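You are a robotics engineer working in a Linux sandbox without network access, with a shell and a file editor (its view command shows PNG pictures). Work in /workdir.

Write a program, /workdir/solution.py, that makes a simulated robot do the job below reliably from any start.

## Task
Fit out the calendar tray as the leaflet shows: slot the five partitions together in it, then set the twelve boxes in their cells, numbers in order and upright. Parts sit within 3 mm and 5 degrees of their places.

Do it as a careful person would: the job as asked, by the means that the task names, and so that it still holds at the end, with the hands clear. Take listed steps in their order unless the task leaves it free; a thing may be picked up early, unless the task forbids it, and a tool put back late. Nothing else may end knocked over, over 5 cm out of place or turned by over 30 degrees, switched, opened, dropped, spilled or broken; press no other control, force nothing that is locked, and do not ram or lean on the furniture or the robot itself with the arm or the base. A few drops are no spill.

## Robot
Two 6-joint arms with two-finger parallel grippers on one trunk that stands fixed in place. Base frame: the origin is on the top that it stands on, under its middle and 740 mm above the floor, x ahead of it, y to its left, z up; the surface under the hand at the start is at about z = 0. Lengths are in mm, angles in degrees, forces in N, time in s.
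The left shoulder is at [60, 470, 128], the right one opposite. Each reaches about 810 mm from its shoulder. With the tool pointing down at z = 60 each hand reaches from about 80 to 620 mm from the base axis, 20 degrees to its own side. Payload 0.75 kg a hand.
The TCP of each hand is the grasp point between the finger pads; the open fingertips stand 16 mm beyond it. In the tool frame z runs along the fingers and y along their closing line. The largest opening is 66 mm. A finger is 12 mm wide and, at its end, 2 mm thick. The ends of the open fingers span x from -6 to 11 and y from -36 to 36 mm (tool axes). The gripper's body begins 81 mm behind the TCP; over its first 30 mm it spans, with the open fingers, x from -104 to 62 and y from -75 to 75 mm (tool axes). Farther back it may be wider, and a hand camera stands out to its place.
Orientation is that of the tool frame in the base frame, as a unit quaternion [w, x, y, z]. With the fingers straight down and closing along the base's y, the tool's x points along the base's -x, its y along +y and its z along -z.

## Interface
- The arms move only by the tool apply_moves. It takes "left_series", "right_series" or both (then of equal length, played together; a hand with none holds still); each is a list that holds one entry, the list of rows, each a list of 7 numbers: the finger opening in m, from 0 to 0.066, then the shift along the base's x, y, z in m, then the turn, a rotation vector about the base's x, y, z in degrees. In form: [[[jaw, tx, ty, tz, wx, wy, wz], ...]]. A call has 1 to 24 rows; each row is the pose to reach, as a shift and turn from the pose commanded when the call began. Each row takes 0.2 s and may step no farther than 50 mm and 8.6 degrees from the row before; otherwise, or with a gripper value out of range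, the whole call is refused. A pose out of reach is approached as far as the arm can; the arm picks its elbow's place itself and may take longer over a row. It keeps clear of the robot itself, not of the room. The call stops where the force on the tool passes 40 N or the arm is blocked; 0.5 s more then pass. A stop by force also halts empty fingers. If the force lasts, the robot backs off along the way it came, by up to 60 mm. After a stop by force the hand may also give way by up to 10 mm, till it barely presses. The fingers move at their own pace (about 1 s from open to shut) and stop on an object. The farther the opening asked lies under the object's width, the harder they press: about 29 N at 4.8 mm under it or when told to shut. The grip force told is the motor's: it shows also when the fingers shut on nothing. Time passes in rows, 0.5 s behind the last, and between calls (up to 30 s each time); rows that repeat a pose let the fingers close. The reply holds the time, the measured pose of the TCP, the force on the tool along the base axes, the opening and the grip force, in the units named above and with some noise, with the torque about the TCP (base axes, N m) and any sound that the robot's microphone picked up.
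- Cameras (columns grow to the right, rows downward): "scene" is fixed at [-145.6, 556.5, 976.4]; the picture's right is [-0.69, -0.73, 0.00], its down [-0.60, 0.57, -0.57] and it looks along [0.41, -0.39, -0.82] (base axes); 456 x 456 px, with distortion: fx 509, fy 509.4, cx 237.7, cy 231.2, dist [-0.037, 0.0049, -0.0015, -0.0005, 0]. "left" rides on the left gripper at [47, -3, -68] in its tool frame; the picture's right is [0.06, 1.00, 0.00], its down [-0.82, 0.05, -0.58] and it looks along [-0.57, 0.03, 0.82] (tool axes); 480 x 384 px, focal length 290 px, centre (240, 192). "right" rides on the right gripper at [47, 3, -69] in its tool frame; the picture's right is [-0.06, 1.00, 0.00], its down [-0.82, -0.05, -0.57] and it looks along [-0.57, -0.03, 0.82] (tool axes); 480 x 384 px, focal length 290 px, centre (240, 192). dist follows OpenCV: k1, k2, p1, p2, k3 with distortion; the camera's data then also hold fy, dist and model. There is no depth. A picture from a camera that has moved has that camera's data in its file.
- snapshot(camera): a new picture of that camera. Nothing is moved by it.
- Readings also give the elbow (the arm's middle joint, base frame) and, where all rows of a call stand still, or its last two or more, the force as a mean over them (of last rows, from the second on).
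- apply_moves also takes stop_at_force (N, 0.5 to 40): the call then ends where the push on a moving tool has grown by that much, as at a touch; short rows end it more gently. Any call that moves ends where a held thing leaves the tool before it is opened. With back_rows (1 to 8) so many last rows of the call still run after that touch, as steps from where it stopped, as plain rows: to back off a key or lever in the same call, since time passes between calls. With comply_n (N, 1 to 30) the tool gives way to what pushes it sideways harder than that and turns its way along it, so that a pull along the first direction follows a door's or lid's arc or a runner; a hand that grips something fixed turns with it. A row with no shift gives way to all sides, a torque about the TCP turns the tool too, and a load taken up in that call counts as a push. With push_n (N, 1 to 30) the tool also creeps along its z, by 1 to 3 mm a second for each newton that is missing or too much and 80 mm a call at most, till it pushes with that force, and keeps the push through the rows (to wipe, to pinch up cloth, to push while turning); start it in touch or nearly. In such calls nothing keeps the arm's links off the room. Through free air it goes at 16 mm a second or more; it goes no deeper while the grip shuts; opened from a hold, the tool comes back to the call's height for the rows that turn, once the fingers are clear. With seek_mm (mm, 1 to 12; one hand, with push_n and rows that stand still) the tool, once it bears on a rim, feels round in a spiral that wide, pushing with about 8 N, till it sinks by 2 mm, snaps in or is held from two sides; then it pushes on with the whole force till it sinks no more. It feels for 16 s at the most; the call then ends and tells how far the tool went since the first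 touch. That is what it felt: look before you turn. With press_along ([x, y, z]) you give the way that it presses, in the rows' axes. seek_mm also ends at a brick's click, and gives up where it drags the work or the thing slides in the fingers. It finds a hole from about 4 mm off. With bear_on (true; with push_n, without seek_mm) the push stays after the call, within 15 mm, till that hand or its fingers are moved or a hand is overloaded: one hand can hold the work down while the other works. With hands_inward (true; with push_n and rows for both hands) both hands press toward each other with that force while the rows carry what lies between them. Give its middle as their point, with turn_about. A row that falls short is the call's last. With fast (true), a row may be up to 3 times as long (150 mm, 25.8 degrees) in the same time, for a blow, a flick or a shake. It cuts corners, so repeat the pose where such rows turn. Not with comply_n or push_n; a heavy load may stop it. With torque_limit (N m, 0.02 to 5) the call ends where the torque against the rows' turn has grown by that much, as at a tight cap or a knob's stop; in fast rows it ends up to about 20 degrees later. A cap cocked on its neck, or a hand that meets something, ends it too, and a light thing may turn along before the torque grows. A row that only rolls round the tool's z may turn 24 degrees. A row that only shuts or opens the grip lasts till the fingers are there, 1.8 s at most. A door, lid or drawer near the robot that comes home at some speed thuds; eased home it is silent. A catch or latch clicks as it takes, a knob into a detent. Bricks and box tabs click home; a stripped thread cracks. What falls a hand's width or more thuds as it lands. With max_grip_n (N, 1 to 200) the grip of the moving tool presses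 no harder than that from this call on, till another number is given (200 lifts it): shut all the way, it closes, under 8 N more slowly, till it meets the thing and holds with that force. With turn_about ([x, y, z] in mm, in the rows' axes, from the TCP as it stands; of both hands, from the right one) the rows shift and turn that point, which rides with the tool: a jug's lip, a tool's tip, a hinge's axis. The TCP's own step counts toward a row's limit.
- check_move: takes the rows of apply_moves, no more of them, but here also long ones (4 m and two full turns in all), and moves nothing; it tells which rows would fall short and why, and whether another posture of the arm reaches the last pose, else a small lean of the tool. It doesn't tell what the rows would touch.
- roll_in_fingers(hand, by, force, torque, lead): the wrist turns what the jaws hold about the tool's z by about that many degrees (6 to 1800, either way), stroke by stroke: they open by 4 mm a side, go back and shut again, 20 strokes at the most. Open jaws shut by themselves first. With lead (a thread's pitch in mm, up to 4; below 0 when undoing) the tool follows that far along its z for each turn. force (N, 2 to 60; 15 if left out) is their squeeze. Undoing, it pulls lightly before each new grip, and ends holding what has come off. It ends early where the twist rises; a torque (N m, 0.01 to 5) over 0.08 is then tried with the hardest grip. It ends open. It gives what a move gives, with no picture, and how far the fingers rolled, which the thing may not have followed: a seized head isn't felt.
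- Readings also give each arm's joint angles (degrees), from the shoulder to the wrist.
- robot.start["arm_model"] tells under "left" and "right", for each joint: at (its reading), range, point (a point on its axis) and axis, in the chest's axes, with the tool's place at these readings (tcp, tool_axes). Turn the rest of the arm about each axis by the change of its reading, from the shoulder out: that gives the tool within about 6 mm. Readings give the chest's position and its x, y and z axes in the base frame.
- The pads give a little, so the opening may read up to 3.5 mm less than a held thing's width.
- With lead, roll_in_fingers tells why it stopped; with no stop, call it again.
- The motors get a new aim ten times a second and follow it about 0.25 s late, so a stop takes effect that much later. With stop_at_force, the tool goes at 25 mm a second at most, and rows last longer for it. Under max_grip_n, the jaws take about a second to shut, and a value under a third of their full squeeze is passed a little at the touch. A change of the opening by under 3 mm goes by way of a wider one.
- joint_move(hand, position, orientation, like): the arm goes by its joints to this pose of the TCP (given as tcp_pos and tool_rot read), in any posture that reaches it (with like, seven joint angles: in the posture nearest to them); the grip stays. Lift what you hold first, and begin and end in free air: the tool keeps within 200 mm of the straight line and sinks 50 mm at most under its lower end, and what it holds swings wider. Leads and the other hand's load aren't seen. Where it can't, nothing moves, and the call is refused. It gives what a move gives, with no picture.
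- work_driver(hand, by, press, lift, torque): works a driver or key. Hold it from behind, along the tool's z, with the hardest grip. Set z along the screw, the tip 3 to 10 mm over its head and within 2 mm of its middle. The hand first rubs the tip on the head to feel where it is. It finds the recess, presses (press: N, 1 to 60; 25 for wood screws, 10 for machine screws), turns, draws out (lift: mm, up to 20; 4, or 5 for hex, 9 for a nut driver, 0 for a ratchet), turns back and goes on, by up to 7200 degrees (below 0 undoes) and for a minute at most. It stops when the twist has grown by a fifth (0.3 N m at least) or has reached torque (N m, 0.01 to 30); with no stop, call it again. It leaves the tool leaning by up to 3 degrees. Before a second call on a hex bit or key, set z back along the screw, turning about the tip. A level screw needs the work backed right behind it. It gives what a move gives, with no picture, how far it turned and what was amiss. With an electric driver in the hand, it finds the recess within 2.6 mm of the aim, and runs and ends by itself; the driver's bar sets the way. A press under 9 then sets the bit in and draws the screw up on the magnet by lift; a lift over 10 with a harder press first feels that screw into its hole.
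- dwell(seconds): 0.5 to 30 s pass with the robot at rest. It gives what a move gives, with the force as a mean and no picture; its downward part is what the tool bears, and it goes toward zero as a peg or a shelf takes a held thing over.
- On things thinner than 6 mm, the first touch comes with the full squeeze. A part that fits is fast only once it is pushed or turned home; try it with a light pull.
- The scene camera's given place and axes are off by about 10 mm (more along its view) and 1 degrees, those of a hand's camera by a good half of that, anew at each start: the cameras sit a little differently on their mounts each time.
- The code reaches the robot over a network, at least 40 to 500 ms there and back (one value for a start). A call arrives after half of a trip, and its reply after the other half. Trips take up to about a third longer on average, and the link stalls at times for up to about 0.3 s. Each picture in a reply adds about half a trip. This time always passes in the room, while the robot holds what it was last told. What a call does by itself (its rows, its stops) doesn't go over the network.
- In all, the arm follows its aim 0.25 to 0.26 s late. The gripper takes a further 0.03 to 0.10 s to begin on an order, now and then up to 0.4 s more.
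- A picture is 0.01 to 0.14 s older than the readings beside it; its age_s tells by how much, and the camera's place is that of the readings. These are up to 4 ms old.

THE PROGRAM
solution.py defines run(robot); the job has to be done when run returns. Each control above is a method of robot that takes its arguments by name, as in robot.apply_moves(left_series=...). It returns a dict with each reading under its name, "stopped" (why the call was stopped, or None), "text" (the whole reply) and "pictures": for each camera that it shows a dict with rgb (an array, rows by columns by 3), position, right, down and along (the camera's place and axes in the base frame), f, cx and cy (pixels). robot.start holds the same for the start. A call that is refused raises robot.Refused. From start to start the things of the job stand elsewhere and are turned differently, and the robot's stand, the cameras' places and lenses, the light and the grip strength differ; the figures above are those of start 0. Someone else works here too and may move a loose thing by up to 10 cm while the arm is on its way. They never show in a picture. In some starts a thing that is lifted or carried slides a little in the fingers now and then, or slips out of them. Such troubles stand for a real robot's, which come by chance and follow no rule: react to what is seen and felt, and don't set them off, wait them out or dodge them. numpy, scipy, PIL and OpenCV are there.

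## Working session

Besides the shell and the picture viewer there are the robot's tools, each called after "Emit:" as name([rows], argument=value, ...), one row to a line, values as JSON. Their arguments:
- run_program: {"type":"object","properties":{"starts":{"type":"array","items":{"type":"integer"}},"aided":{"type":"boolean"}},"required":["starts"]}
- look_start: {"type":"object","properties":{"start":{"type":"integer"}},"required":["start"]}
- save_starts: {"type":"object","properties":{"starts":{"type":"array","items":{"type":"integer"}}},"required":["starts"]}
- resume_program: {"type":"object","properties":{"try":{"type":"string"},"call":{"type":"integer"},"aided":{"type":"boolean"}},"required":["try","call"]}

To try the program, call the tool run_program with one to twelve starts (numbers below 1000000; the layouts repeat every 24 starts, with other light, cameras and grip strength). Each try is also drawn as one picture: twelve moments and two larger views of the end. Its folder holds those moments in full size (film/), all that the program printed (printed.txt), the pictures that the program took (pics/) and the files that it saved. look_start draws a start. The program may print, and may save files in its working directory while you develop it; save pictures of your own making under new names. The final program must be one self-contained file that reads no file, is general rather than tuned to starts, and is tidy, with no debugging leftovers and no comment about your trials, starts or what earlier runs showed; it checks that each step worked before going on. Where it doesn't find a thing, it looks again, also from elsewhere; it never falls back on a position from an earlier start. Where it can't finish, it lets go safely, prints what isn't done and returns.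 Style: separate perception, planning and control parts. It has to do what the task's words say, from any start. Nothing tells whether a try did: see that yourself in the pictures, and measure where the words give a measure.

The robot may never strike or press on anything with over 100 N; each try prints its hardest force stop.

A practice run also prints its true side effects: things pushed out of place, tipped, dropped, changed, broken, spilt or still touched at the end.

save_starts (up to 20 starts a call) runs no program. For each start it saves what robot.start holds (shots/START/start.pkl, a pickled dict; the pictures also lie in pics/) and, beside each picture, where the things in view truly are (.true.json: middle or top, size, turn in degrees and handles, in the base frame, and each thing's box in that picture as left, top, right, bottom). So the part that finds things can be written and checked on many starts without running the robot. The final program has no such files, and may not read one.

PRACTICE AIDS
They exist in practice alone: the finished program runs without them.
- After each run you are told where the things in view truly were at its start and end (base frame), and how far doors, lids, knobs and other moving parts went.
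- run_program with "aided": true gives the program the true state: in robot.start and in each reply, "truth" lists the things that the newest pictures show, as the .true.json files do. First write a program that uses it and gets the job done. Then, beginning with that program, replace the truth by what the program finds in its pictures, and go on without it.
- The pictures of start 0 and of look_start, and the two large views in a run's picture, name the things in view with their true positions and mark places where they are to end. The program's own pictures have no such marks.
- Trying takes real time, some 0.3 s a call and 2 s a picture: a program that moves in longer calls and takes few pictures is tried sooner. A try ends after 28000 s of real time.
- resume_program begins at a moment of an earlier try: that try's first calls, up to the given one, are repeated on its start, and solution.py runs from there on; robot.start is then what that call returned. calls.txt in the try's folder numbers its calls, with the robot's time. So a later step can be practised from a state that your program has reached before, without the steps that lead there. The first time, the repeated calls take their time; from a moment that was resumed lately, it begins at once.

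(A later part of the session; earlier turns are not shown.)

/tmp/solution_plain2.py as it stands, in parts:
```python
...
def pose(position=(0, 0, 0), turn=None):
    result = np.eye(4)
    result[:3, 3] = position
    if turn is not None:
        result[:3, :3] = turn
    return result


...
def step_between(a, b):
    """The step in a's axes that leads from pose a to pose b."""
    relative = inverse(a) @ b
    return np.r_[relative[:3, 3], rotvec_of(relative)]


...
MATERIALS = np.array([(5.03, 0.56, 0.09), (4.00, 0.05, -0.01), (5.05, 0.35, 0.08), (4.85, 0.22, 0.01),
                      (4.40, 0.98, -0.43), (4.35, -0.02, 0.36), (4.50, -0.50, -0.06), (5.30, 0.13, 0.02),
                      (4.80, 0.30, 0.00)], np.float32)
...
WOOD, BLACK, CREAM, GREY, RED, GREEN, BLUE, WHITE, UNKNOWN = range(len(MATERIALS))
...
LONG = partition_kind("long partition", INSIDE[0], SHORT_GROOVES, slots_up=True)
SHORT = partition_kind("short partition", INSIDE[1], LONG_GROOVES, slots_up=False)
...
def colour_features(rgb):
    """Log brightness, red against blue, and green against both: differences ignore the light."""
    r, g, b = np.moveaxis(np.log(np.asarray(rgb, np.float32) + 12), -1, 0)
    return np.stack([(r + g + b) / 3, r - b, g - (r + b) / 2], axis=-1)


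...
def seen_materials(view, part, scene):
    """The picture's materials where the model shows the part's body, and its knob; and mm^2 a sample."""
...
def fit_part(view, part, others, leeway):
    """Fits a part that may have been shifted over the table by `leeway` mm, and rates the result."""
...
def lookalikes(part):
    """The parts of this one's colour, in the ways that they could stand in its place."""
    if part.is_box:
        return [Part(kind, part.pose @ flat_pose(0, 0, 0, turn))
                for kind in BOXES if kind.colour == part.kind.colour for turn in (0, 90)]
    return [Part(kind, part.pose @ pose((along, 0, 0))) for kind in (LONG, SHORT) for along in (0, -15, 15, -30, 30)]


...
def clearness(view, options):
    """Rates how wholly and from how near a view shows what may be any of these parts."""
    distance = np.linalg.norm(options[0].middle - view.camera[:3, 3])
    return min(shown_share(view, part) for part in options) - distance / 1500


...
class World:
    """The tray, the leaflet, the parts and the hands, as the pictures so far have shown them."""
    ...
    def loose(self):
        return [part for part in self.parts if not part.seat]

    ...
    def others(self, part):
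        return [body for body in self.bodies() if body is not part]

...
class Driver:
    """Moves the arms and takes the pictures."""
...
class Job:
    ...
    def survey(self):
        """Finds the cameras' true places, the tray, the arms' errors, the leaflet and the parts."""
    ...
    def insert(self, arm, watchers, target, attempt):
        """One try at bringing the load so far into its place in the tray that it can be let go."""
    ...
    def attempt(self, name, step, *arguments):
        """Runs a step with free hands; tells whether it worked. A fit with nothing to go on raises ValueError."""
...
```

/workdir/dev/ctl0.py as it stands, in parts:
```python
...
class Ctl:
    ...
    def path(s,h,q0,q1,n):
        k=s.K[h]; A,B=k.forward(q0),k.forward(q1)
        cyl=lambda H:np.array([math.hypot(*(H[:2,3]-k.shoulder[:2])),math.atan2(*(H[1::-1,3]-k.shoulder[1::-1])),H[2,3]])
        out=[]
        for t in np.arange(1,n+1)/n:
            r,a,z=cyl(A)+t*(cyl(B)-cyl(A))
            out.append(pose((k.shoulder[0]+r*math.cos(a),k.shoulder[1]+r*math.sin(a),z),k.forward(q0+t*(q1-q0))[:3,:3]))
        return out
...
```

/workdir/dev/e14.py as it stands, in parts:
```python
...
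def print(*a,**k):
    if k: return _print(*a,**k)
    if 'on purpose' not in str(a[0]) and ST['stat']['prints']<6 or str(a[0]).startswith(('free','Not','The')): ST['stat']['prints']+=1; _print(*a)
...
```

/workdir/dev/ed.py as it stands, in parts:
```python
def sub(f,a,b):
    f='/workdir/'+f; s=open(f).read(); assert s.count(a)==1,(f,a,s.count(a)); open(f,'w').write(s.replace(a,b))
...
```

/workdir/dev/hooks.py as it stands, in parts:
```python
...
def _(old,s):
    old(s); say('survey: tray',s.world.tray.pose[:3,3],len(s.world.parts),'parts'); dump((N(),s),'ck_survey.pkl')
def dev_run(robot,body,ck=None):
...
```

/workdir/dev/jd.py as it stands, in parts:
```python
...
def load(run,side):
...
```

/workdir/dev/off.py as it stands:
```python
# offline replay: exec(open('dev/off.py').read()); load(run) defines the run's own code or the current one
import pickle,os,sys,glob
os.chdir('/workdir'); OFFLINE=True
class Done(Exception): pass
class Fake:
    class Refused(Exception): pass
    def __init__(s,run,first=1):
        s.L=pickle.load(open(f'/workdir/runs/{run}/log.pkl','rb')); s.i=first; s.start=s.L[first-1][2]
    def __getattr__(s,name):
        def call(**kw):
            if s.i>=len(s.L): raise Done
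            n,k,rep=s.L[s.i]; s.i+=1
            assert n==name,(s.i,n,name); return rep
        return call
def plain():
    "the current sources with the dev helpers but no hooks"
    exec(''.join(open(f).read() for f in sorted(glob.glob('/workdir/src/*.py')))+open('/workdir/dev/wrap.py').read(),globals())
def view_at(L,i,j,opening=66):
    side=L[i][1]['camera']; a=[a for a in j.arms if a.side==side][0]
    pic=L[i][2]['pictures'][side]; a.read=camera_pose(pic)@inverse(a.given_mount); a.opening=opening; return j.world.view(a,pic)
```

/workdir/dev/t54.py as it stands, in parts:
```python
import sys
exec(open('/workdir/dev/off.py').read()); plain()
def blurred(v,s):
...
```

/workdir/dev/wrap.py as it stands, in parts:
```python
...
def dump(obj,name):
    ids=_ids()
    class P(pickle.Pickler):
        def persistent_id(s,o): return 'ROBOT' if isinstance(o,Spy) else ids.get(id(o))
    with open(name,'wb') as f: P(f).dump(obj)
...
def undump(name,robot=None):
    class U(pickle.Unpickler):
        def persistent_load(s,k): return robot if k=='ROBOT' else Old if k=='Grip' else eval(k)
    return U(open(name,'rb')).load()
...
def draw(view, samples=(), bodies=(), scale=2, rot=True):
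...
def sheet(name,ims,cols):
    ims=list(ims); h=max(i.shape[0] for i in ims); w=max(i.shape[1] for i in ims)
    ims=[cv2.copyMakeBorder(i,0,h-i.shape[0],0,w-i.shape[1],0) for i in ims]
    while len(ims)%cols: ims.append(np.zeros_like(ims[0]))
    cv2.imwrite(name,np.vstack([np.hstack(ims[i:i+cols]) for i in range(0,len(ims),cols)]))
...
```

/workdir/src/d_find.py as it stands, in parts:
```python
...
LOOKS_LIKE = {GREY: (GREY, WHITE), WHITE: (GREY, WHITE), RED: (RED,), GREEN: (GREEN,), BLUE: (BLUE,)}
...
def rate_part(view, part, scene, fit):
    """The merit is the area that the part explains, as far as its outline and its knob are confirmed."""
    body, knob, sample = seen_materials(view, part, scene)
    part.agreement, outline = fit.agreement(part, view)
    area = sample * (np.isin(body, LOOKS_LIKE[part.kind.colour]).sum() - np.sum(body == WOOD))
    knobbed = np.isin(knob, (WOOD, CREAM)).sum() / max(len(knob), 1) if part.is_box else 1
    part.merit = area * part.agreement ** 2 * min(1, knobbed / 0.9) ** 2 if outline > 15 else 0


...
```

View /workdir/view/t58.png

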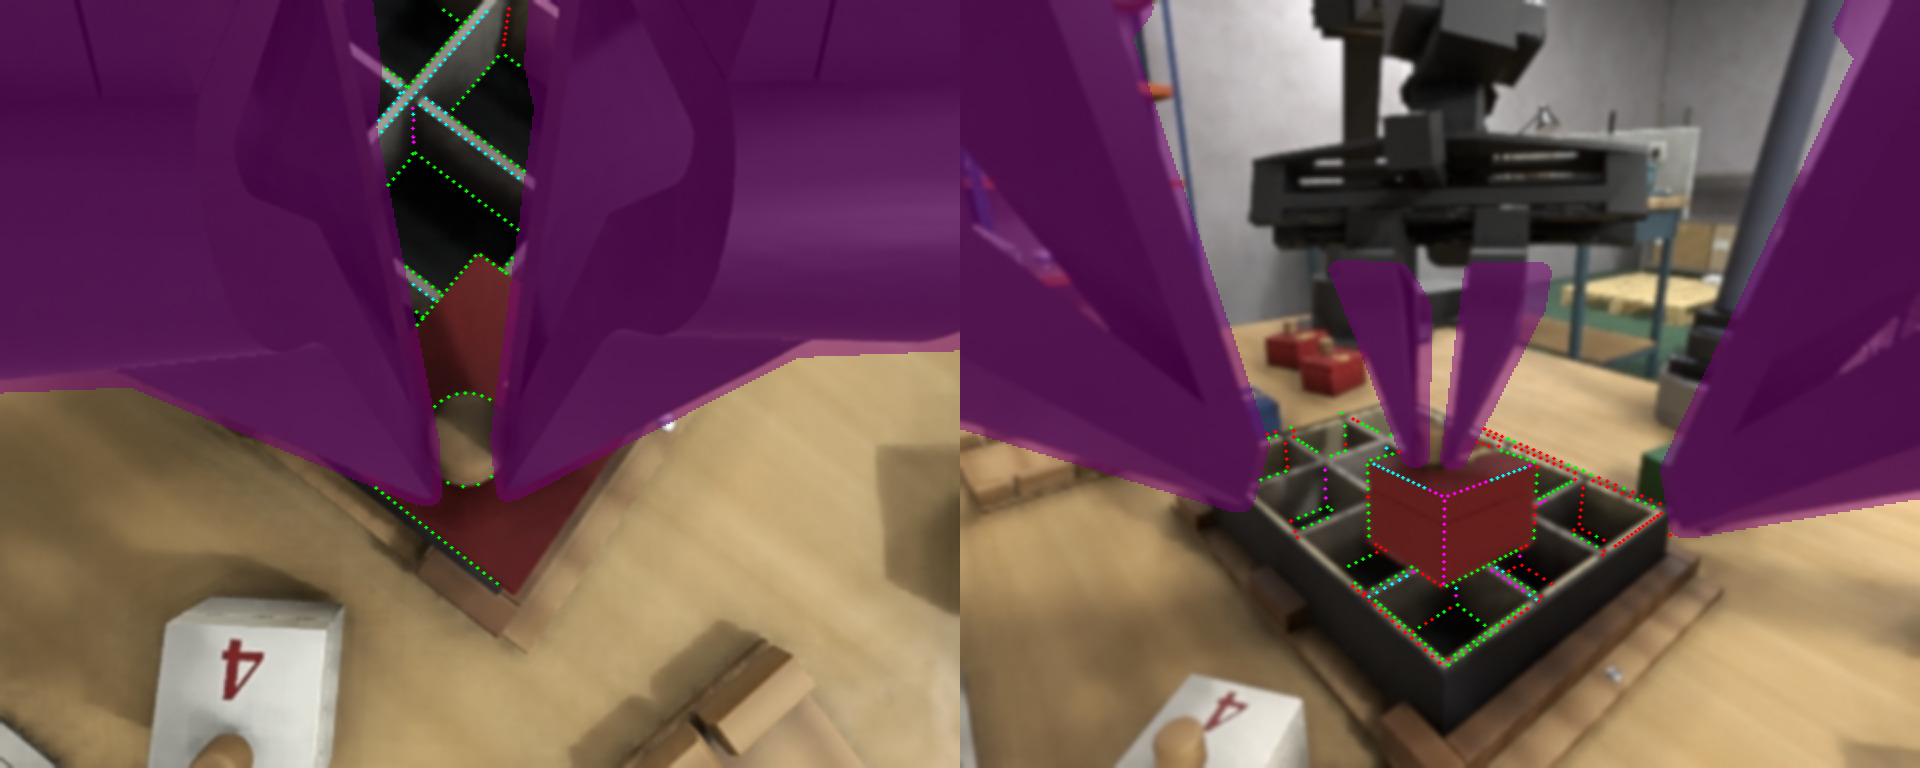

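```bash
cd /workdir && cat > dev/t59.py <<'E'
import sys
exec(open('/workdir/dev/off.py').read()); plain()
snap=Driver.snapshot
def snapshot(s,arm):
    p=snap(s,arm); return dict(p,rgb=cv2.GaussianBlur(np.ascontiguousarray(p['rgb']),(0,0),0.85))
Driver.snapshot=snapshot
o1=World.recognise; ims=[]; K=[]
def rec(s,v,p):
    if not p.is_box:
        K.append(1); dump((s,v,p),f'/tmp/p417_{len(K)}.pkl')
        F=[fit_part(v,q,s.others(p),4) for q in lookalikes(p)]
        for kind in (LONG,SHORT):
            q=max((q for q in F if q.kind is kind),key=lambda q:q.merit)
            body,_,smp=seen_materials(v,q,[q,*s.others(p)])
            print(len(K),kind.name,round(q.agreement,2),round(q.merit),np.round(np.bincount(body,minlength=9)*smp).astype(int))
        if len(K) in (1,2):
            im=draw(v,(),(),scale=2); m=np.array([(60,140,200),(0,0,0),(170,230,240),(128,128,128),(0,0,255),(0,255,0),(255,0,0),(255,255,255)],np.uint8)[v.materials][::-1,::-1]
            ims.extend([im[380:],cv2.resize(m,None,fx=2,fy=2,interpolation=0)[380:]])
    return o1(s,v,p)
World.recognise=rec
j=Job(Fake('040_start417'))
try:
    j.survey()
    for k in (LONG,LONG): j.attempt(k.name,j.fill,k)
except (Done,AssertionError) as e: print('ended',repr(e))
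sheet('view/t59.png',ims,2); print([a.tint for a in j.arms])
E
OMP_NUM_THREADS=1 python dev/t59.py
```

```text
1 long partition 0.85 202 [ 639  338 2508  916    0    0    0    0    0]
1 short partition 0.79 262 [ 273  333 1852  692    1    0    0    0    0]
2 long partition 0.85 2901 [ 167    5  348 4153    0    0    0    0    0]
2 short partition 0.77 1684 [ 161    0  242 3025    0    0    0    0    0]
3 long partition 0.77 249 [ 440  183 2425  855    0    0    0    0    0]
3 short partition 0.82 345 [ 181  118 1885  694    0    0    0    0    0]
4 long partition 0.89 1736 [  25    5  160 2193    0    0    0    0    0]
4 short partition 0.87 1459 [  45    4  105 1952    0    0    0    0    0]
5 long partition 0.85 115 [ 662  559 2451  819    0    0    0    0    0]
5 short partition 0.76 246 [ 205  443 1910  634    0    0    0    0    0]
6 long partition 0.87 2896 [ 180    5  375 3997    0    0    0    0    0]
6 short partition 0.78 1696 [ 179    0  226 2942    0    0    0    0    0]
7 long partition 0.75 133 [ 481  180 2645  715    0    0    0    0    0]
7 short partition 0.8 260 [ 185  101 2075  588    0    0    0    0    0]
8 long partition 0.86 2638 [ 147    6  312 3755    0    0    0    0    0]
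8 short partition 0.81 1707 [ 162    0  198 2758    0    0    0    0    0]
[array([ 0.15, -0.14, -0.01], dtype=float32), array([-0.06, -0.07,  0.01], dtype=float32)]
```

View /workdir/view/t59.png

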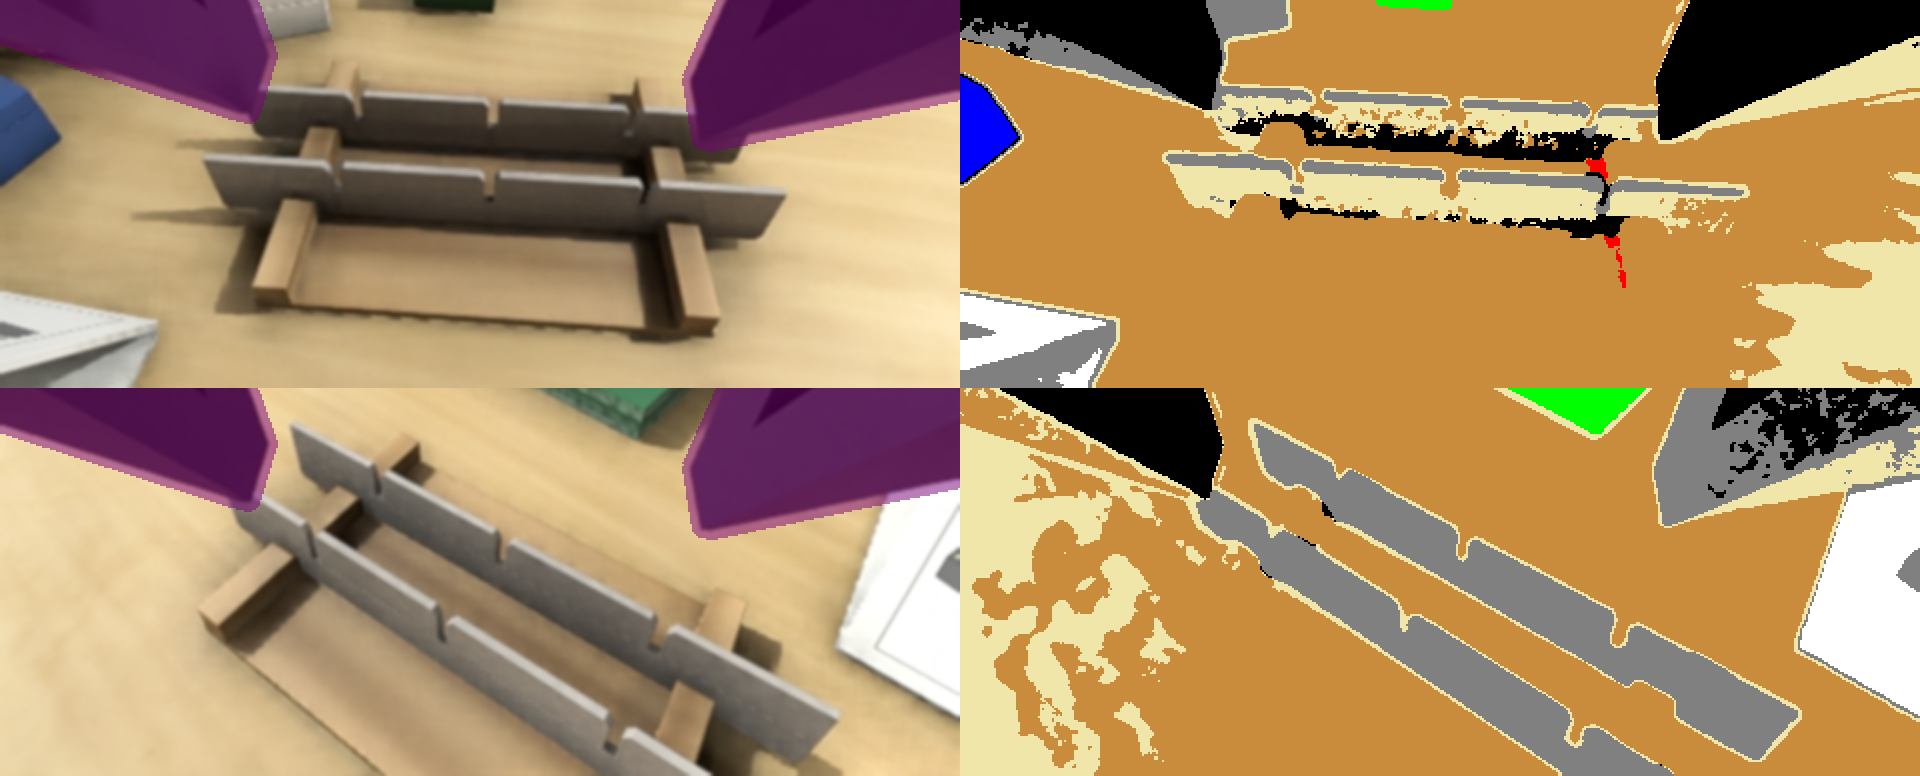

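```bash
cd /workdir && cat > dev/t60.py <<'E'
import sys
exec(open('/workdir/dev/off.py').read()); plain()
out=[]
runs=[d.split('/')[-2] for d in sorted(glob.glob('runs/0*/ck_survey.pkl')) if d[5:8] in ('020','021','022','028','030','034','035','038','039','040')]
seen=set(); uniq=[]
for r in runs:
    if r[4:] not in seen and os.path.exists(f'runs/{r}/log.pkl'): seen.add(r[4:]); uniq.append(r)
for run in uniq[int(sys.argv[1])::2]:
    try:
        L=pickle.load(open(f'runs/{run}/log.pkl','rb')); snaps=[i for i,l in enumerate(L) if l[0]=='snapshot']
        for name in ('ck_survey','ck0','ck1','ck2','ck3'):
            n,j=undump(f'runs/{run}/{name}.pkl'); W=j.world
            nxt=[i for i in snaps if i>n][:1]
            for i in ([i for i in snaps if i<=n] if name=='ck_survey' else [])+nxt:
                v=view_at(L,i,j)
                for p in W.loose():
                    if p.is_box or clearness(v,[p])<.68: continue
                    true=LONG if p.pose[1,3]>0 else SHORT
                    if p.kind is not true: continue
                    feats=colour_features(v.smooth)-v.tint; rows=[]
                    for q in lookalikes(p):
                        q=fit_part(v,q,W.others(p),4); scene=[q,*W.others(p)]
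                        m=v.materials; v.__dict__['materials']=feats; f,_,smp=seen_materials(v,q,scene); v.__dict__['materials']=m
                        b,_,_=seen_materials(v,q,scene); k=max(1,len(b)//400)
                        rows.append((q.kind is true,q.agreement,q.merit,b[::k].astype(np.int8),f[::k].astype(np.float16),smp*k,step_between(p.pose,q.pose)[0]))
                    out.append((run,i,true is LONG,i in nxt,rows))
    except Exception as e: print(run,repr(e)[:100])
pickle.dump(out,open(f'/tmp/part{sys.argv[1]}.pkl','wb')); print(len(uniq),len(out))
E
export OMP_NUM_THREADS=1 OPENBLAS_NUM_THREADS=1; time (python dev/t60.py 0 & python dev/t60.py 1; wait)
```

```text
034_start202 FileNotFoundError(2, 'No such file or directory')
034_start302 FileNotFoundError(2, 'No such file or directory')
034_start307 FileNotFoundError(2, 'No such file or directory')
034_start309 FileNotFoundError(2, 'No such file or directory')
66 575
034_start300 FileNotFoundError(2, 'No such file or directory')
034_start304 FileNotFoundError(2, 'No such file or directory')
034_start308 FileNotFoundError(2, 'No such file or directory')
66 590
real	5m24.147s
user	10m23.808s
sys	0m5.865s
```

```bash
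cd /workdir && cat > dev/t61.py <<'E'
import sys
exec(open('/workdir/dev/off.py').read()); plain()
D=pickle.load(open('/tmp/part0.pkl','rb'))+pickle.load(open('/tmp/part1.pkl','rb'))
def mk(wc,dark,power=2,wb=None,ww=1):
    def f(r):
        ok,a,m,b,ft,s,dx=r
        if m==0 and a<.3: return 0
        ft=ft.astype(float)
        dim=np.isin(b,(CREAM,BLACK))&(ft[:,0]<MATERIALS[WOOD][0]-dark)
        return s*(np.isin(b,(GREY,WHITE)).sum()+wc*dim.sum()-ww*np.sum(b==WOOD))*a**power
    return f
V={'now':lambda r:r[2],'all1':mk(1,-9),'all.5':mk(.5,-9),'dark.2':mk(1,.2),'dark.35':mk(1,.35),'dark.2 p3':mk(1,.2,3),'all1 p3':mk(1,-9,3),'all1 p1':mk(1,-9,1),'all1 w.5':mk(1,-9,2,ww=.5),'all1 w.5 p3':mk(1,-9,3,ww=.5),'all1 w0 p3':mk(1,-9,3,ww=0)}
for name,f in V.items():
    s=name.ljust(12)
    for close in (True,False):
        for long in (True,False):
            R=[];M=[]
            for run,i,l,c,rows in D:
                if l==long and c==close:
                    t=max(f(r) for r in rows if r[0]); w=max(f(r) for r in rows if not r[0])
                    R.append((max(w,0)/max(t,1),run,i)); M.append(t)
            x=np.array([r[0] for r in R])
            s+=f' | {"close" if close else "far"} {"L" if long else "S"} n{len(x)} wrong {np.sum(x>1)} >.85 {np.sum(x>.85)} low {np.sum(np.array(M)<200)}'
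    print(s)
E
python dev/t61.py
```

```text
now          | close L n173 wrong 2 >.85 4 low 2 | close S n283 wrong 1 >.85 2 low 1 | far L n201 wrong 10 >.85 23 low 5 | far S n508 wrong 4 >.85 27 low 9
all1         | close L n173 wrong 0 >.85 2 low 0 | close S n283 wrong 1 >.85 3 low 0 | far L n201 wrong 2 >.85 12 low 0 | far S n508 wrong 8 >.85 41 low 0
all.5        | close L n173 wrong 0 >.85 3 low 0 | close S n283 wrong 1 >.85 2 low 0 | far L n201 wrong 2 >.85 16 low 0 | far S n508 wrong 6 >.85 33 low 0
dark.2       | close L n173 wrong 0 >.85 2 low 0 | close S n283 wrong 1 >.85 1 low 0 | far L n201 wrong 3 >.85 17 low 0 | far S n508 wrong 7 >.85 34 low 0
dark.35      | close L n173 wrong 0 >.85 2 low 0 | close S n283 wrong 0 >.85 1 low 0 | far L n201 wrong 3 >.85 19 low 0 | far S n508 wrong 6 >.85 34 low 0
dark.2 p3    | close L n173 wrong 1 >.85 2 low 0 | close S n283 wrong 0 >.85 1 low 0 | far L n201 wrong 4 >.85 27 low 1 | far S n508 wrong 6 >.85 20 low 2
all1 p3      | close L n173 wrong 1 >.85 2 low 0 | close S n283 wrong 0 >.85 2 low 0 | far L n201 wrong 3 >.85 21 low 1 | far S n508 wrong 7 >.85 23 low 2
all1 p1      | close L n173 wrong 0 >.85 1 low 0 | close S n283 wrong 2 >.85 15 low 0 | far L n201 wrong 0 >.85 2 low 0 | far S n508 wrong 11 >.85 104 low 0
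all1 w.5     | close L n173 wrong 0 >.85 1 low 0 | close S n283 wrong 1 >.85 3 low 0 | far L n201 wrong 1 >.85 10 low 0 | far S n508 wrong 9 >.85 57 low 0
all1 w.5 p3  | close L n173 wrong 1 >.85 2 low 0 | close S n283 wrong 0 >.85 2 low 0 | far L n201 wrong 3 >.85 20 low 1 | far S n508 wrong 6 >.85 29 low 2
all1 w0 p3   | close L n173 wrong 1 >.85 2 low 0 | close S n283 wrong 1 >.85 3 low 0 | far L n201 wrong 2 >.85 20 low 1 | far S n508 wrong 11 >.85 39 low 2
```

```bash
cd /workdir && cat > dev/t62.py <<'E'
exec(open('/workdir/dev/t61.py').read().split('for name,f in V')[0])
for name in ('now','all.5','dark.35'):
    f=V[name]; R=[]
    for run,i,l,c,rows in D:
        t=max((r for r in rows if r[0]),key=f); w=max((r for r in rows if not r[0]),key=f)
        if c: R.append((round(max(f(w),0)/max(f(t),1),2),run,i,'L' if l else 'S',round(t[1],2),round(f(t)),round(w[1],2)))
    print(name,*[tuple(x.item() if hasattr(x,'item') else x for x in r) for r in sorted(R)[::-1][:4]],sep='\n  ')
A=np.array([max((r for r in rows if r[0]),key=V['all.5'])[1] for run,i,l,c,rows in D if c]); print('agreement close',np.percentile(A,[0,1,2,5,25,50]).round(2),(A<.6).sum(),(A<.7).sum(),len(A))
E
python dev/t62.py
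```

```text
now
  (17.39, '034_start300', 48, 'S', 0.12, 29, 0.5)
  (4.48, '040_start417', 89, 'L', 0.89, 53, 0.82)
  (1.4, '040_start417', 49, 'L', 0.91, 154, 0.8)
  (0.96, '034_start302', 48, 'S', 0.86, 1274, 0.79)
all.5
  (1.01, '034_start302', 48, 'S', 0.86, 1291, 0.79)
  (0.92, '035_start317', 48, 'L', 0.72, 1247, 0.76)
  (0.91, '022_start105', 49, 'L', 0.7, 1791, 0.79)
  (0.88, '040_start417', 89, 'L', 0.89, 1216, 0.84)
dark.35
  (0.96, '034_start302', 48, 'S', 0.86, 1280, 0.79)
  (0.93, '022_start105', 49, 'L', 0.7, 2078, 0.79)
  (0.87, '035_start317', 48, 'L', 0.72, 1646, 0.76)
  (0.84, '035_start314', 152, 'S', 0.56, 929, 0.54)
agreement close [0.47 0.55 0.64 0.76 0.88 0.91] 8 12 456
```

```bash
cd /workdir && python - <<'E'
import sys; sys.path.insert(0,'dev')
from ed import sub
sub('src/d_find.py','''    """The merit is the area that the part explains, as far as its outline and its knob are confirmed."""
''','''    """The merit is the area that the part explains, as far as its outline and its knob are confirmed.

    A partition's face looks cream or black in the shade, so these count by half.
    """
''')
sub('src/d_find.py','''    area = sample * (np.isin(body, LOOKS_LIKE[part.kind.colour]).sum() - np.sum(body == WOOD))
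''','''    shaded = 0 if part.is_box else np.isin(body, (CREAM, BLACK)).sum() / 2
    area = sample * (np.isin(body, LOOKS_LIKE[part.kind.colour]).sum() + shaded - np.sum(body == WOOD))
''')
E
cat > dev/t63.py <<'E'
import sys
exec(open('/workdir/dev/off.py').read()); plain()
runs=[d.split('/')[-2] for d in sorted(glob.glob('runs/0*/ck_survey.pkl')) if d[5:8] in ('035','039','040')]
def tell(W): 
    P=[p for p in W.parts if not p.is_box]
    return ''.join(sorted(p.kind.name[0] if (p.pose[1,3]>0)==(p.kind is LONG) else p.kind.name[0].upper() for p in P))+f' b{len(W.parts)-len(P)}'
snap=Driver.snapshot
for run in runs[int(sys.argv[1])::2]:
    def snapshot(s,arm):
        p=snap(s,arm); return dict(p,rgb=cv2.GaussianBlur(np.ascontiguousarray(p['rgb']),(0,0),0.85)) if run[:3]=='040' else p
    Driver.snapshot=snapshot
    j=Job(Fake(run)); j.survey()
    print(run,'before',tell(undump(f'runs/{run}/ck_survey.pkl')[1].world),'| now',tell(j.world),flush=True)
E
export OMP_NUM_THREADS=1 OPENBLAS_NUM_THREADS=1; time (python dev/t63.py 0 & python dev/t63.py 1; wait) | sort
```

```text
035_start312 before llsss b12 | now llsss b12
035_start313 before llsss b12 | now llsss b12
035_start314 before llsss b12 | now llsss b12
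035_start315 before llsss b12 | now llsss b12
035_start316 before llsss b12 | now llsss b12
035_start317 before llsss b12 | now llsss b12
035_start318 before llsss b12 | now llsss b12
035_start319 before llsss b12 | now llsss b12
035_start320 before llsss b12 | now llsss b12
035_start321 before llsss b12 | now llsss b12
035_start322 before llsss b12 | now lllsss b12
035_start323 before llsss b12 | now llsss b12
039_start5019 before llsss b12 | now llsss b12
039_start5029 before llsss b12 | now llsss b12
039_start5034 before llsss b12 | now llsss b12
040_start401 before llsss b11 | now llsss b11
040_start403 before llsss b12 | now llsss b12
040_start405 before llsss b12 | now llsss b12
040_start407 before llsss b12 | now llsss b12
040_start409 before llsss b12 | now llsss b12
040_start411 before llsss b12 | now llsss b12
040_start413 before llsss b12 | now llsss b12
040_start415 before llsss b12 | now llsss b12
040_start417 before llsss b12 | now llsss b12
040_start419 before llsss b12 | now llsss b12
040_start421 before llsss b12 | now llsss b12
040_start423 before llsss b12 | now llsss b12
real	3m31.660s
user	6m27.979s
sys	0m2.010s
```

```bash
cd /workdir && ls && wc -l src/*.py && cat dev/t63.py && echo ---- && cat dev/off.py && echo ---- && cat dev/t61.py && echo ---- && cat dev/t62.py
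```

```text
dev
pics
runs
shots
solution.py
src
start0
view
   111 src/a_math.py
   144 src/b_models.py
   335 src/c_fit.py
   247 src/d_find.py
    82 src/d_strays.py
    85 src/e_calibration.py
   191 src/e_world.py
    80 src/f_kinematics.py
   318 src/g_planning.py
   176 src/h_control.py
   431 src/i_job.py
  2200 total
import sys
exec(open('/workdir/dev/off.py').read()); plain()
runs=[d.split('/')[-2] for d in sorted(glob.glob('runs/0*/ck_survey.pkl')) if d[5:8] in ('035','039','040')]
def tell(W): 
    P=[p for p in W.parts if not p.is_box]
    return ''.join(sorted(p.kind.name[0] if (p.pose[1,3]>0)==(p.kind is LONG) else p.kind.name[0].upper() for p in P))+f' b{len(W.parts)-len(P)}'
snap=Driver.snapshot
for run in runs[int(sys.argv[1])::2]:
    def snapshot(s,arm):
        p=snap(s,arm); return dict(p,rgb=cv2.GaussianBlur(np.ascontiguousarray(p['rgb']),(0,0),0.85)) if run[:3]=='040' else p
    Driver.snapshot=snapshot
    j=Job(Fake(run)); j.survey()
    print(run,'before',tell(undump(f'runs/{run}/ck_survey.pkl')[1].world),'| now',tell(j.world),flush=True)
----
# offline replay: exec(open('dev/off.py').read()); load(run) defines the run's own code or the current one
import pickle,os,sys,glob
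os.chdir('/workdir'); OFFLINE=True
class Done(Exception): pass
class Fake:
    class Refused(Exception): pass
    def __init__(s,run,first=1):
        s.L=pickle.load(open(f'/workdir/runs/{run}/log.pkl','rb')); s.i=first; s.start=s.L[first-1][2]
    def __getattr__(s,name):
        def call(**kw):
            if s.i>=len(s.L): raise Done
            n,k,rep=s.L[s.i]; s.i+=1
            assert n==name,(s.i,n,name); return rep
        return call
def plain():
    "the current sources with the dev helpers but no hooks"
    exec(''.join(open(f).read() for f in sorted(glob.glob('/workdir/src/*.py')))+open('/workdir/dev/wrap.py').read(),globals())
def view_at(L,i,j,opening=66):
    side=L[i][1]['camera']; a=[a for a in j.arms if a.side==side][0]
    pic=L[i][2]['pictures'][side]; a.read=camera_pose(pic)@inverse(a.given_mount); a.opening=opening; return j.world.view(a,pic)
----
import sys
exec(open('/workdir/dev/off.py').read()); plain()
D=pickle.load(open('/tmp/part0.pkl','rb'))+pickle.load(open('/tmp/part1.pkl','rb'))
def mk(wc,dark,power=2,wb=None,ww=1):
    def f(r):
        ok,a,m,b,ft,s,dx=r
        if m==0 and a<.3: return 0
        ft=ft.astype(float)
        dim=np.isin(b,(CREAM,BLACK))&(ft[:,0]<MATERIALS[WOOD][0]-dark)
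        return s*(np.isin(b,(GREY,WHITE)).sum()+wc*dim.sum()-ww*np.sum(b==WOOD))*a**power
    return f
V={'now':lambda r:r[2],'all1':mk(1,-9),'all.5':mk(.5,-9),'dark.2':mk(1,.2),'dark.35':mk(1,.35),'dark.2 p3':mk(1,.2,3),'all1 p3':mk(1,-9,3),'all1 p1':mk(1,-9,1),'all1 w.5':mk(1,-9,2,ww=.5),'all1 w.5 p3':mk(1,-9,3,ww=.5),'all1 w0 p3':mk(1,-9,3,ww=0)}
for name,f in V.items():
    s=name.ljust(12)
    for close in (True,False):
        for long in (True,False):
            R=[];M=[]
            for run,i,l,c,rows in D:
                if l==long and c==close:
                    t=max(f(r) for r in rows if r[0]); w=max(f(r) for r in rows if not r[0])
                    R.append((max(w,0)/max(t,1),run,i)); M.append(t)
            x=np.array([r[0] for r in R])
            s+=f' | {"close" if close else "far"} {"L" if long else "S"} n{len(x)} wrong {np.sum(x>1)} >.85 {np.sum(x>.85)} low {np.sum(np.array(M)<200)}'
    print(s)
----
exec(open('/workdir/dev/t61.py').read().split('for name,f in V')[0])
for name in ('now','all.5','dark.35'):
    f=V[name]; R=[]
    for run,i,l,c,rows in D:
        t=max((r for r in rows if r[0]),key=f); w=max((r for r in rows if not r[0]),key=f)
        if c: R.append((round(max(f(w),0)/max(f(t),1),2),run,i,'L' if l else 'S',round(t[1],2),round(f(t)),round(w[1],2)))
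    print(name,*[tuple(x.item() if hasattr(x,'item') else x for x in r) for r in sorted(R)[::-1][:4]],sep='\n  ')
A=np.array([max((r for r in rows if r[0]),key=V['all.5'])[1] for run,i,l,c,rows in D if c]); print('agreement close',np.percentile(A,[0,1,2,5,25,50]).round(2),(A<.6).sum(),(A<.7).sum(),len(A))
```

```bash
cd /workdir && cat src/d_find.py
```

```text
# =====================================================================================
# Perception: finding the fingers, the tray and the parts
# =====================================================================================

MAP_CORNER, MAP_STEP, MAP_SIZE = np.array([-40.0, -720.0]), 2.0, (380, 720)
LOOKS_LIKE = {GREY: (GREY, WHITE), WHITE: (GREY, WHITE), RED: (RED,), GREEN: (GREEN,), BLUE: (BLUE,)}


class Part(Frame):
    """A partition or a box."""

    def __init__(self, kind, placed):
        super().__init__(placed, kind.shape)
        self.kind, self.seat = kind, None
        self.merit = self.agreement = 0.0

    @property
    def is_box(self):
        return self.kind.is_box

    @property
    def middle(self):
        return apply(self.pose, (0, 0, self.kind.size[2] / 2))

    @property
    def has_fallen(self):
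        """Whether it is a loose box that doesn't stand upright on the table."""
        return self.is_box and not self.seat and (tilt_of(self.pose) > 8 or self.pose[2, 3] > 7)

    @property
    def needed_agreement(self):
        """The share of its outline that a close view has to confirm; a rack hides and shades a partition's foot."""
        return 0.55 if self.has_fallen else 0.7 if self.is_box else 0.6


def locate_camera(views, nominal):
    """Where a camera sits in the tool's frame, from the open fingers' outline in its views."""
    blend = dict(views[0].picture, rgb=np.mean([view.rgb for view in views], 0).astype(np.uint8))
    fingers, results = Frame(np.eye(4), finger_shape(WIDEST)), []
    for ahead in range(-18, 19, 6):
        camera = Frame(nudged(nominal, (0, 0, ahead, 0, 0, 0)))
        sights = [(View(blend, camera, np.eye(4)), fingers, [fingers])]
        Fit(sights, [Prior(camera, camera.pose, spread(3.5, 3.5, 3, 0.3, 0.3, 0.3))]).run(45)
        fit = Fit(sights, [Prior(camera, nominal, spread(3.5, 3.5, 7, 0.3, 0.3, 0.3))]).run(4)
        results.append((fit.agreement(fingers)[0], camera.pose))
    return max(results, key=lambda result: result[0])[1]


def table_tint(views):
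    """A camera's brightness and colour cast, from the wood in the part of its pictures under it."""
    features = np.concatenate([colour_features(cv2.blur(view.rgb, (3, 3))[:160:4, ::4]).reshape(-1, 3)
                               for view in views])
    woody = np.abs(features[:, 1] - np.percentile(features[:, 1], 65)) < 0.1
    return np.median(features[woody], axis=0) - MATERIALS[WOOD]


def from_above(view, values, height):
    """A picture's values laid out on the map of the table at a height; zero where it doesn't show."""
    lens = np.array([[view.focal, 0, view.centre[0]], [0, view.focal, view.centre[1]], [0, 0, 1]])
    plane = np.array([[MAP_STEP, 0, MAP_CORNER[0]], [0, MAP_STEP, MAP_CORNER[1]], [0, 0, height], [0, 0, 1]])
    laid = cv2.warpPerspective(np.float32(values * (view.covered == 0)), lens @ inverse(view.camera)[:3] @ plane,
                               MAP_SIZE, flags=cv2.INTER_LINEAR | cv2.WARP_INVERSE_MAP)
    near = np.zeros_like(laid)
    under = np.rint((view.camera[:2, 3] - MAP_CORNER) / MAP_STEP).astype(int)
    cv2.circle(near, under.tolist(), int(1.5 * view.camera[2, 3] / MAP_STEP), 1, -1)
    return laid * near


def footprints(view, colour, heights, closing=1):
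    """The map's places over which a colour shows at all these heights."""
    shown = np.isin(view.materials, LOOKS_LIKE[colour])
    disc = cv2.getStructuringElement(cv2.MORPH_ELLIPSE, (closing, closing))
    layers = [cv2.morphologyEx(from_above(view, shown, height), cv2.MORPH_CLOSE, disc) for height in heights]
    return np.uint8(np.min(layers, axis=0) > (0.3 if colour == GREY else 0.7))


def spot_tray(view):
    """The dark rectangle in a view that is most like the tray: its rating and pose."""
    evidence = np.select([view.materials == BLACK, view.materials == WOOD, view.materials == CREAM], [1, -1, 0], 0.2)
    laid = cv2.resize(from_above(view, evidence, RIM), None, fx=0.5, fy=0.5, interpolation=cv2.INTER_AREA)
    cells = np.moveaxis(np.mgrid[-44:45, -44:45][::-1], 0, -1) * 2 * MAP_STEP
    results = []
    for yaw in range(-180, 0, 6):
        beyond = np.max(np.abs(cells @ rotation((0, 0, yaw))[:2, :2]) - INSIDE / 2 - CARD, axis=-1)
        inside, around = beyond < 0, (beyond > 10) & (beyond < 35)
        pattern = np.float32(inside / inside.sum() - around / around.sum())
        _, rating, _, place = cv2.minMaxLoc(cv2.filter2D(laid, -1, pattern, borderType=cv2.BORDER_CONSTANT))
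        results.append((rating, flat_pose(*(MAP_CORNER + (2 * np.array(place) + 0.5) * MAP_STEP), 0, yaw)))
    return max(results, key=lambda result: result[0])


def spot_boxes(view):
    """For each patch of a box's colour and size, the parts that it may be."""
    for colour, closing in itertools.product((RED, GREEN, BLUE, WHITE), (9, 3)):
        patches = footprints(view, colour, (BOX_HEIGHT - 1, BOX_HEIGHT / 2), closing)
        patches = cv2.morphologyEx(patches, cv2.MORPH_OPEN, np.ones((3, 3)))
        for outline in cv2.findContours(patches, cv2.RETR_EXTERNAL, cv2.CHAIN_APPROX_SIMPLE)[0]:
            centre, sides, yaw = cv2.minAreaRect(outline)
            if 26 < MAP_STEP * min(sides) and MAP_STEP * max(sides) < 72:
                x, y = MAP_CORNER + MAP_STEP * np.array(centre)
                yield [Part(kind, flat_pose(x, y, 0, yaw + turn))
                       for kind in BOXES if kind.colour == colour for turn in (0, 90)]


def spot_partitions(view):
    """For each thin grey line, the partitions that it may be: either kind, from either end."""
    lines = footprints(view, GREY, RACK_FLOOR + np.array([14, 22, 30]))
    lines *= 1 - cv2.dilate(cv2.morphologyEx(lines, cv2.MORPH_OPEN, np.ones((9, 9))), np.ones((5, 5)))
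    found = cv2.HoughLinesP(lines, 1, RAD, 40, minLineLength=100 / MAP_STEP, maxLineGap=14 / MAP_STEP)
    points = MAP_CORNER + MAP_STEP * np.argwhere(lines)[:, ::-1]
    ends = MAP_CORNER + MAP_STEP * np.reshape([] if found is None else found, (-1, 2, 2))
    for a, b in sorted(ends, key=lambda pair: -np.linalg.norm(pair[1] - pair[0])):
        direction = unit(b - a)
        along, across = ((points - (a + b) / 2) @ np.c_[direction, direction[::-1] * (1, -1)]).T
        on_line = (np.abs(across) < 7) & (np.abs(along) < 170)
        if on_line.sum() > 40:
            own, points = points[on_line], points[~on_line]
            centre, direction = own.mean(0), np.linalg.eigh(np.cov(own.T))[1][:, 1]
            first, last = np.percentile((own - centre) @ direction, (0.5, 99.5))
            yaw = math.degrees(math.atan2(direction[1], direction[0]))
            yield [Part(kind, flat_pose(*(centre + direction * middle), RACK_FLOOR, yaw)) for kind in (LONG, SHORT)
                   for middle in (first + kind.size[0] / 2, last - kind.size[0] / 2)]


def seen_materials(view, part, scene):
    """The picture's materials where the model shows the part's body, and its knob; and mm^2 a sample."""
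    corners = view.project(apply(part.pose, np.concatenate([solid.corners for solid in part.shape])))[0]
    low, high = corners.min(0).clip(0, 1000).astype(int), corners.max(0).clip(0, 1000).astype(int)
    step = max(1, round(math.sqrt(np.prod(high - low) / 4000)))
    pixels = np.mgrid[low[0]:high[0] + 1:step, low[1]:high[1] + 1:step].reshape(2, -1).T
    pixels = pixels[view.shows(pixels)]
    hits, seen = cast_rays(view, pixels, scene), view.materials[pixels[:, 1], pixels[:, 0]]
    own = hits.body == scene.index(part)
    return (seen[own & (hits.material != WOOD)], seen[own & (hits.material == WOOD)],
            (step * view.project(part.middle)[1] / view.focal) ** 2)


def rate_part(view, part, scene, fit):
    """The merit is the area that the part explains, as far as its outline and its knob are confirmed.

    A partition's face looks cream or black in the shade, so these count by half.
    """
    body, knob, sample = seen_materials(view, part, scene)
    part.agreement, outline = fit.agreement(part, view)
    shaded = 0 if part.is_box else np.isin(body, (CREAM, BLACK)).sum() / 2
    area = sample * (np.isin(body, LOOKS_LIKE[part.kind.colour]).sum() + shaded - np.sum(body == WOOD))
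    knobbed = np.isin(knob, (WOOD, CREAM)).sum() / max(len(knob), 1) if part.is_box else 1
    part.merit = area * part.agreement ** 2 * min(1, knobbed / 0.9) ** 2 if outline > 15 else 0


def fit_part(view, part, others, leeway):
    """Fits a part that may have been shifted over the table by `leeway` mm, and rates the result."""
    scene = [part, *others]
    along, yaw = (leeway, leeway) if part.is_box else (1.5 * leeway, leeway / 3)
    reach = 2.5 * leeway * view.focal / max(view.project(part.middle)[1], 60)
    transfer = step_transfer(inverse(flat_pose(*part.pose[:3, 3], yaw_of(part.pose))) @ part.pose)
    shifting = transfer @ spread(along, leeway, 2, 0.5, 0.5, yaw) @ transfer.T
    fit = Fit([(view, part, scene)], [Prior(part, part.pose, shifting)])
    rate_part(view, part, scene, fit.run(min(max(reach, 4), 40)))
    return part


def lookalikes(part):
    """The parts of this one's colour, in the ways that they could stand in its place."""
    if part.is_box:
        return [Part(kind, part.pose @ flat_pose(0, 0, 0, turn))
                for kind in BOXES if kind.colour == part.kind.colour for turn in (0, 90)]
    return [Part(kind, part.pose @ pose((along, 0, 0))) for kind in (LONG, SHORT) for along in (0, -15, 15, -30, 30)]


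def turned_round(view, box, others):
    """The box with its knob on the other side, fitted and rated."""
    return fit_part(view, Part(box.kind, box.pose @ flat_pose(0, 0, 0, 180)), others, leeway=0.5)


def identify(view, options, others):
    """The part that explains the picture best, among the options and those near the best of them."""
    rated = []
    for _ in range(2):
        fitted = [fit_part(view, part, others, leeway=4) for part in options]
        rated += fitted + [turned_round(view, part, others) for part in fitted if part.is_box and part.agreement > 0.4]
        best = max(rated, key=lambda part: part.merit)
        if not 0.4 < best.agreement < 0.93:
            break
        options = lookalikes(best)
    return best


def shown_share(view, part):
    """The share of a part's extent that lies in the picture and beside the fingers."""
    grid = np.mgrid[-0.5:0.5:5j, -0.5:0.5:3j, 0:1:2j].reshape(3, -1).T * part.kind.size
    pixels, depth = view.project(apply(part.pose, grid))
    return np.mean(view.shows(pixels) & (depth > 20))


def overlap(a, b):
    """Whether two standing parts would be in each other's place."""
    outlines = [(part.pose[:2, 3].tolist(), (part.kind.size[:2] + (-8, -8 if part.is_box else 8)).tolist(),
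                 yaw_of(part.pose)) for part in (a, b)]
    return cv2.rotatedRectangleIntersection(*outlines)[0] != cv2.INTERSECT_NONE


def foot_heights(part, target):
    """How high the corners of a part's foot stand over its place."""
    foot = rectangle(*np.outer(part.kind.size[:2], (-0.5, 0.5)), 0)
    return apply(inverse(target) @ part.pose, foot)[:, 2]


def has_entered(part, target):
    """Whether a part's whole foot is past the edges on which it could catch."""
    miss = step_between(target, part.pose)
    return (foot_heights(part, target).max() < CARD_HEIGHT - (5 if part.is_box else 3)
            and np.linalg.norm(miss[:2]) < 4 and np.linalg.norm(miss[3:]) < 25)


def sits_at(part, target):
    miss = step_between(target, part.pose)
    return (np.linalg.norm(miss[:2]) < 2.8 and abs(miss[5]) < 4
            and foot_heights(part, target).max() < (5 if part.is_box else 4) and miss[2] < 3)


def credible(part):
    return part.agreement > 0.55 and part.merit > (600 if part.is_box else 200)


def clearness(view, options):
    """Rates how wholly and from how near a view shows what may be any of these parts."""
    distance = np.linalg.norm(options[0].middle - view.camera[:3, 3])
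    return min(shown_share(view, part) for part in options) - distance / 1500


def over_tray(point, tray):
    return np.all(np.abs(apply(inverse(tray.pose), point)[:2]) < INSIDE / 2 + 6 * CARD)


def find_parts(views, known, tray):
    """The parts that the views show standing on the table besides the known ones, each from its best view."""
    sightings = [(view, options) for view in views for options in (*spot_boxes(view), *spot_partitions(view))]
    found = []
    for view, options in sorted(sightings, key=lambda sighting: -clearness(*sighting)):
        if not over_tray(options[-1].middle, tray) and not any(overlap(options[-1], other) for other in known + found):
            part = identify(view, options, [tray, *known, *found])
            if credible(part) and not any(overlap(part, other) for other in known + found):
                found.append(part)
    return found
```

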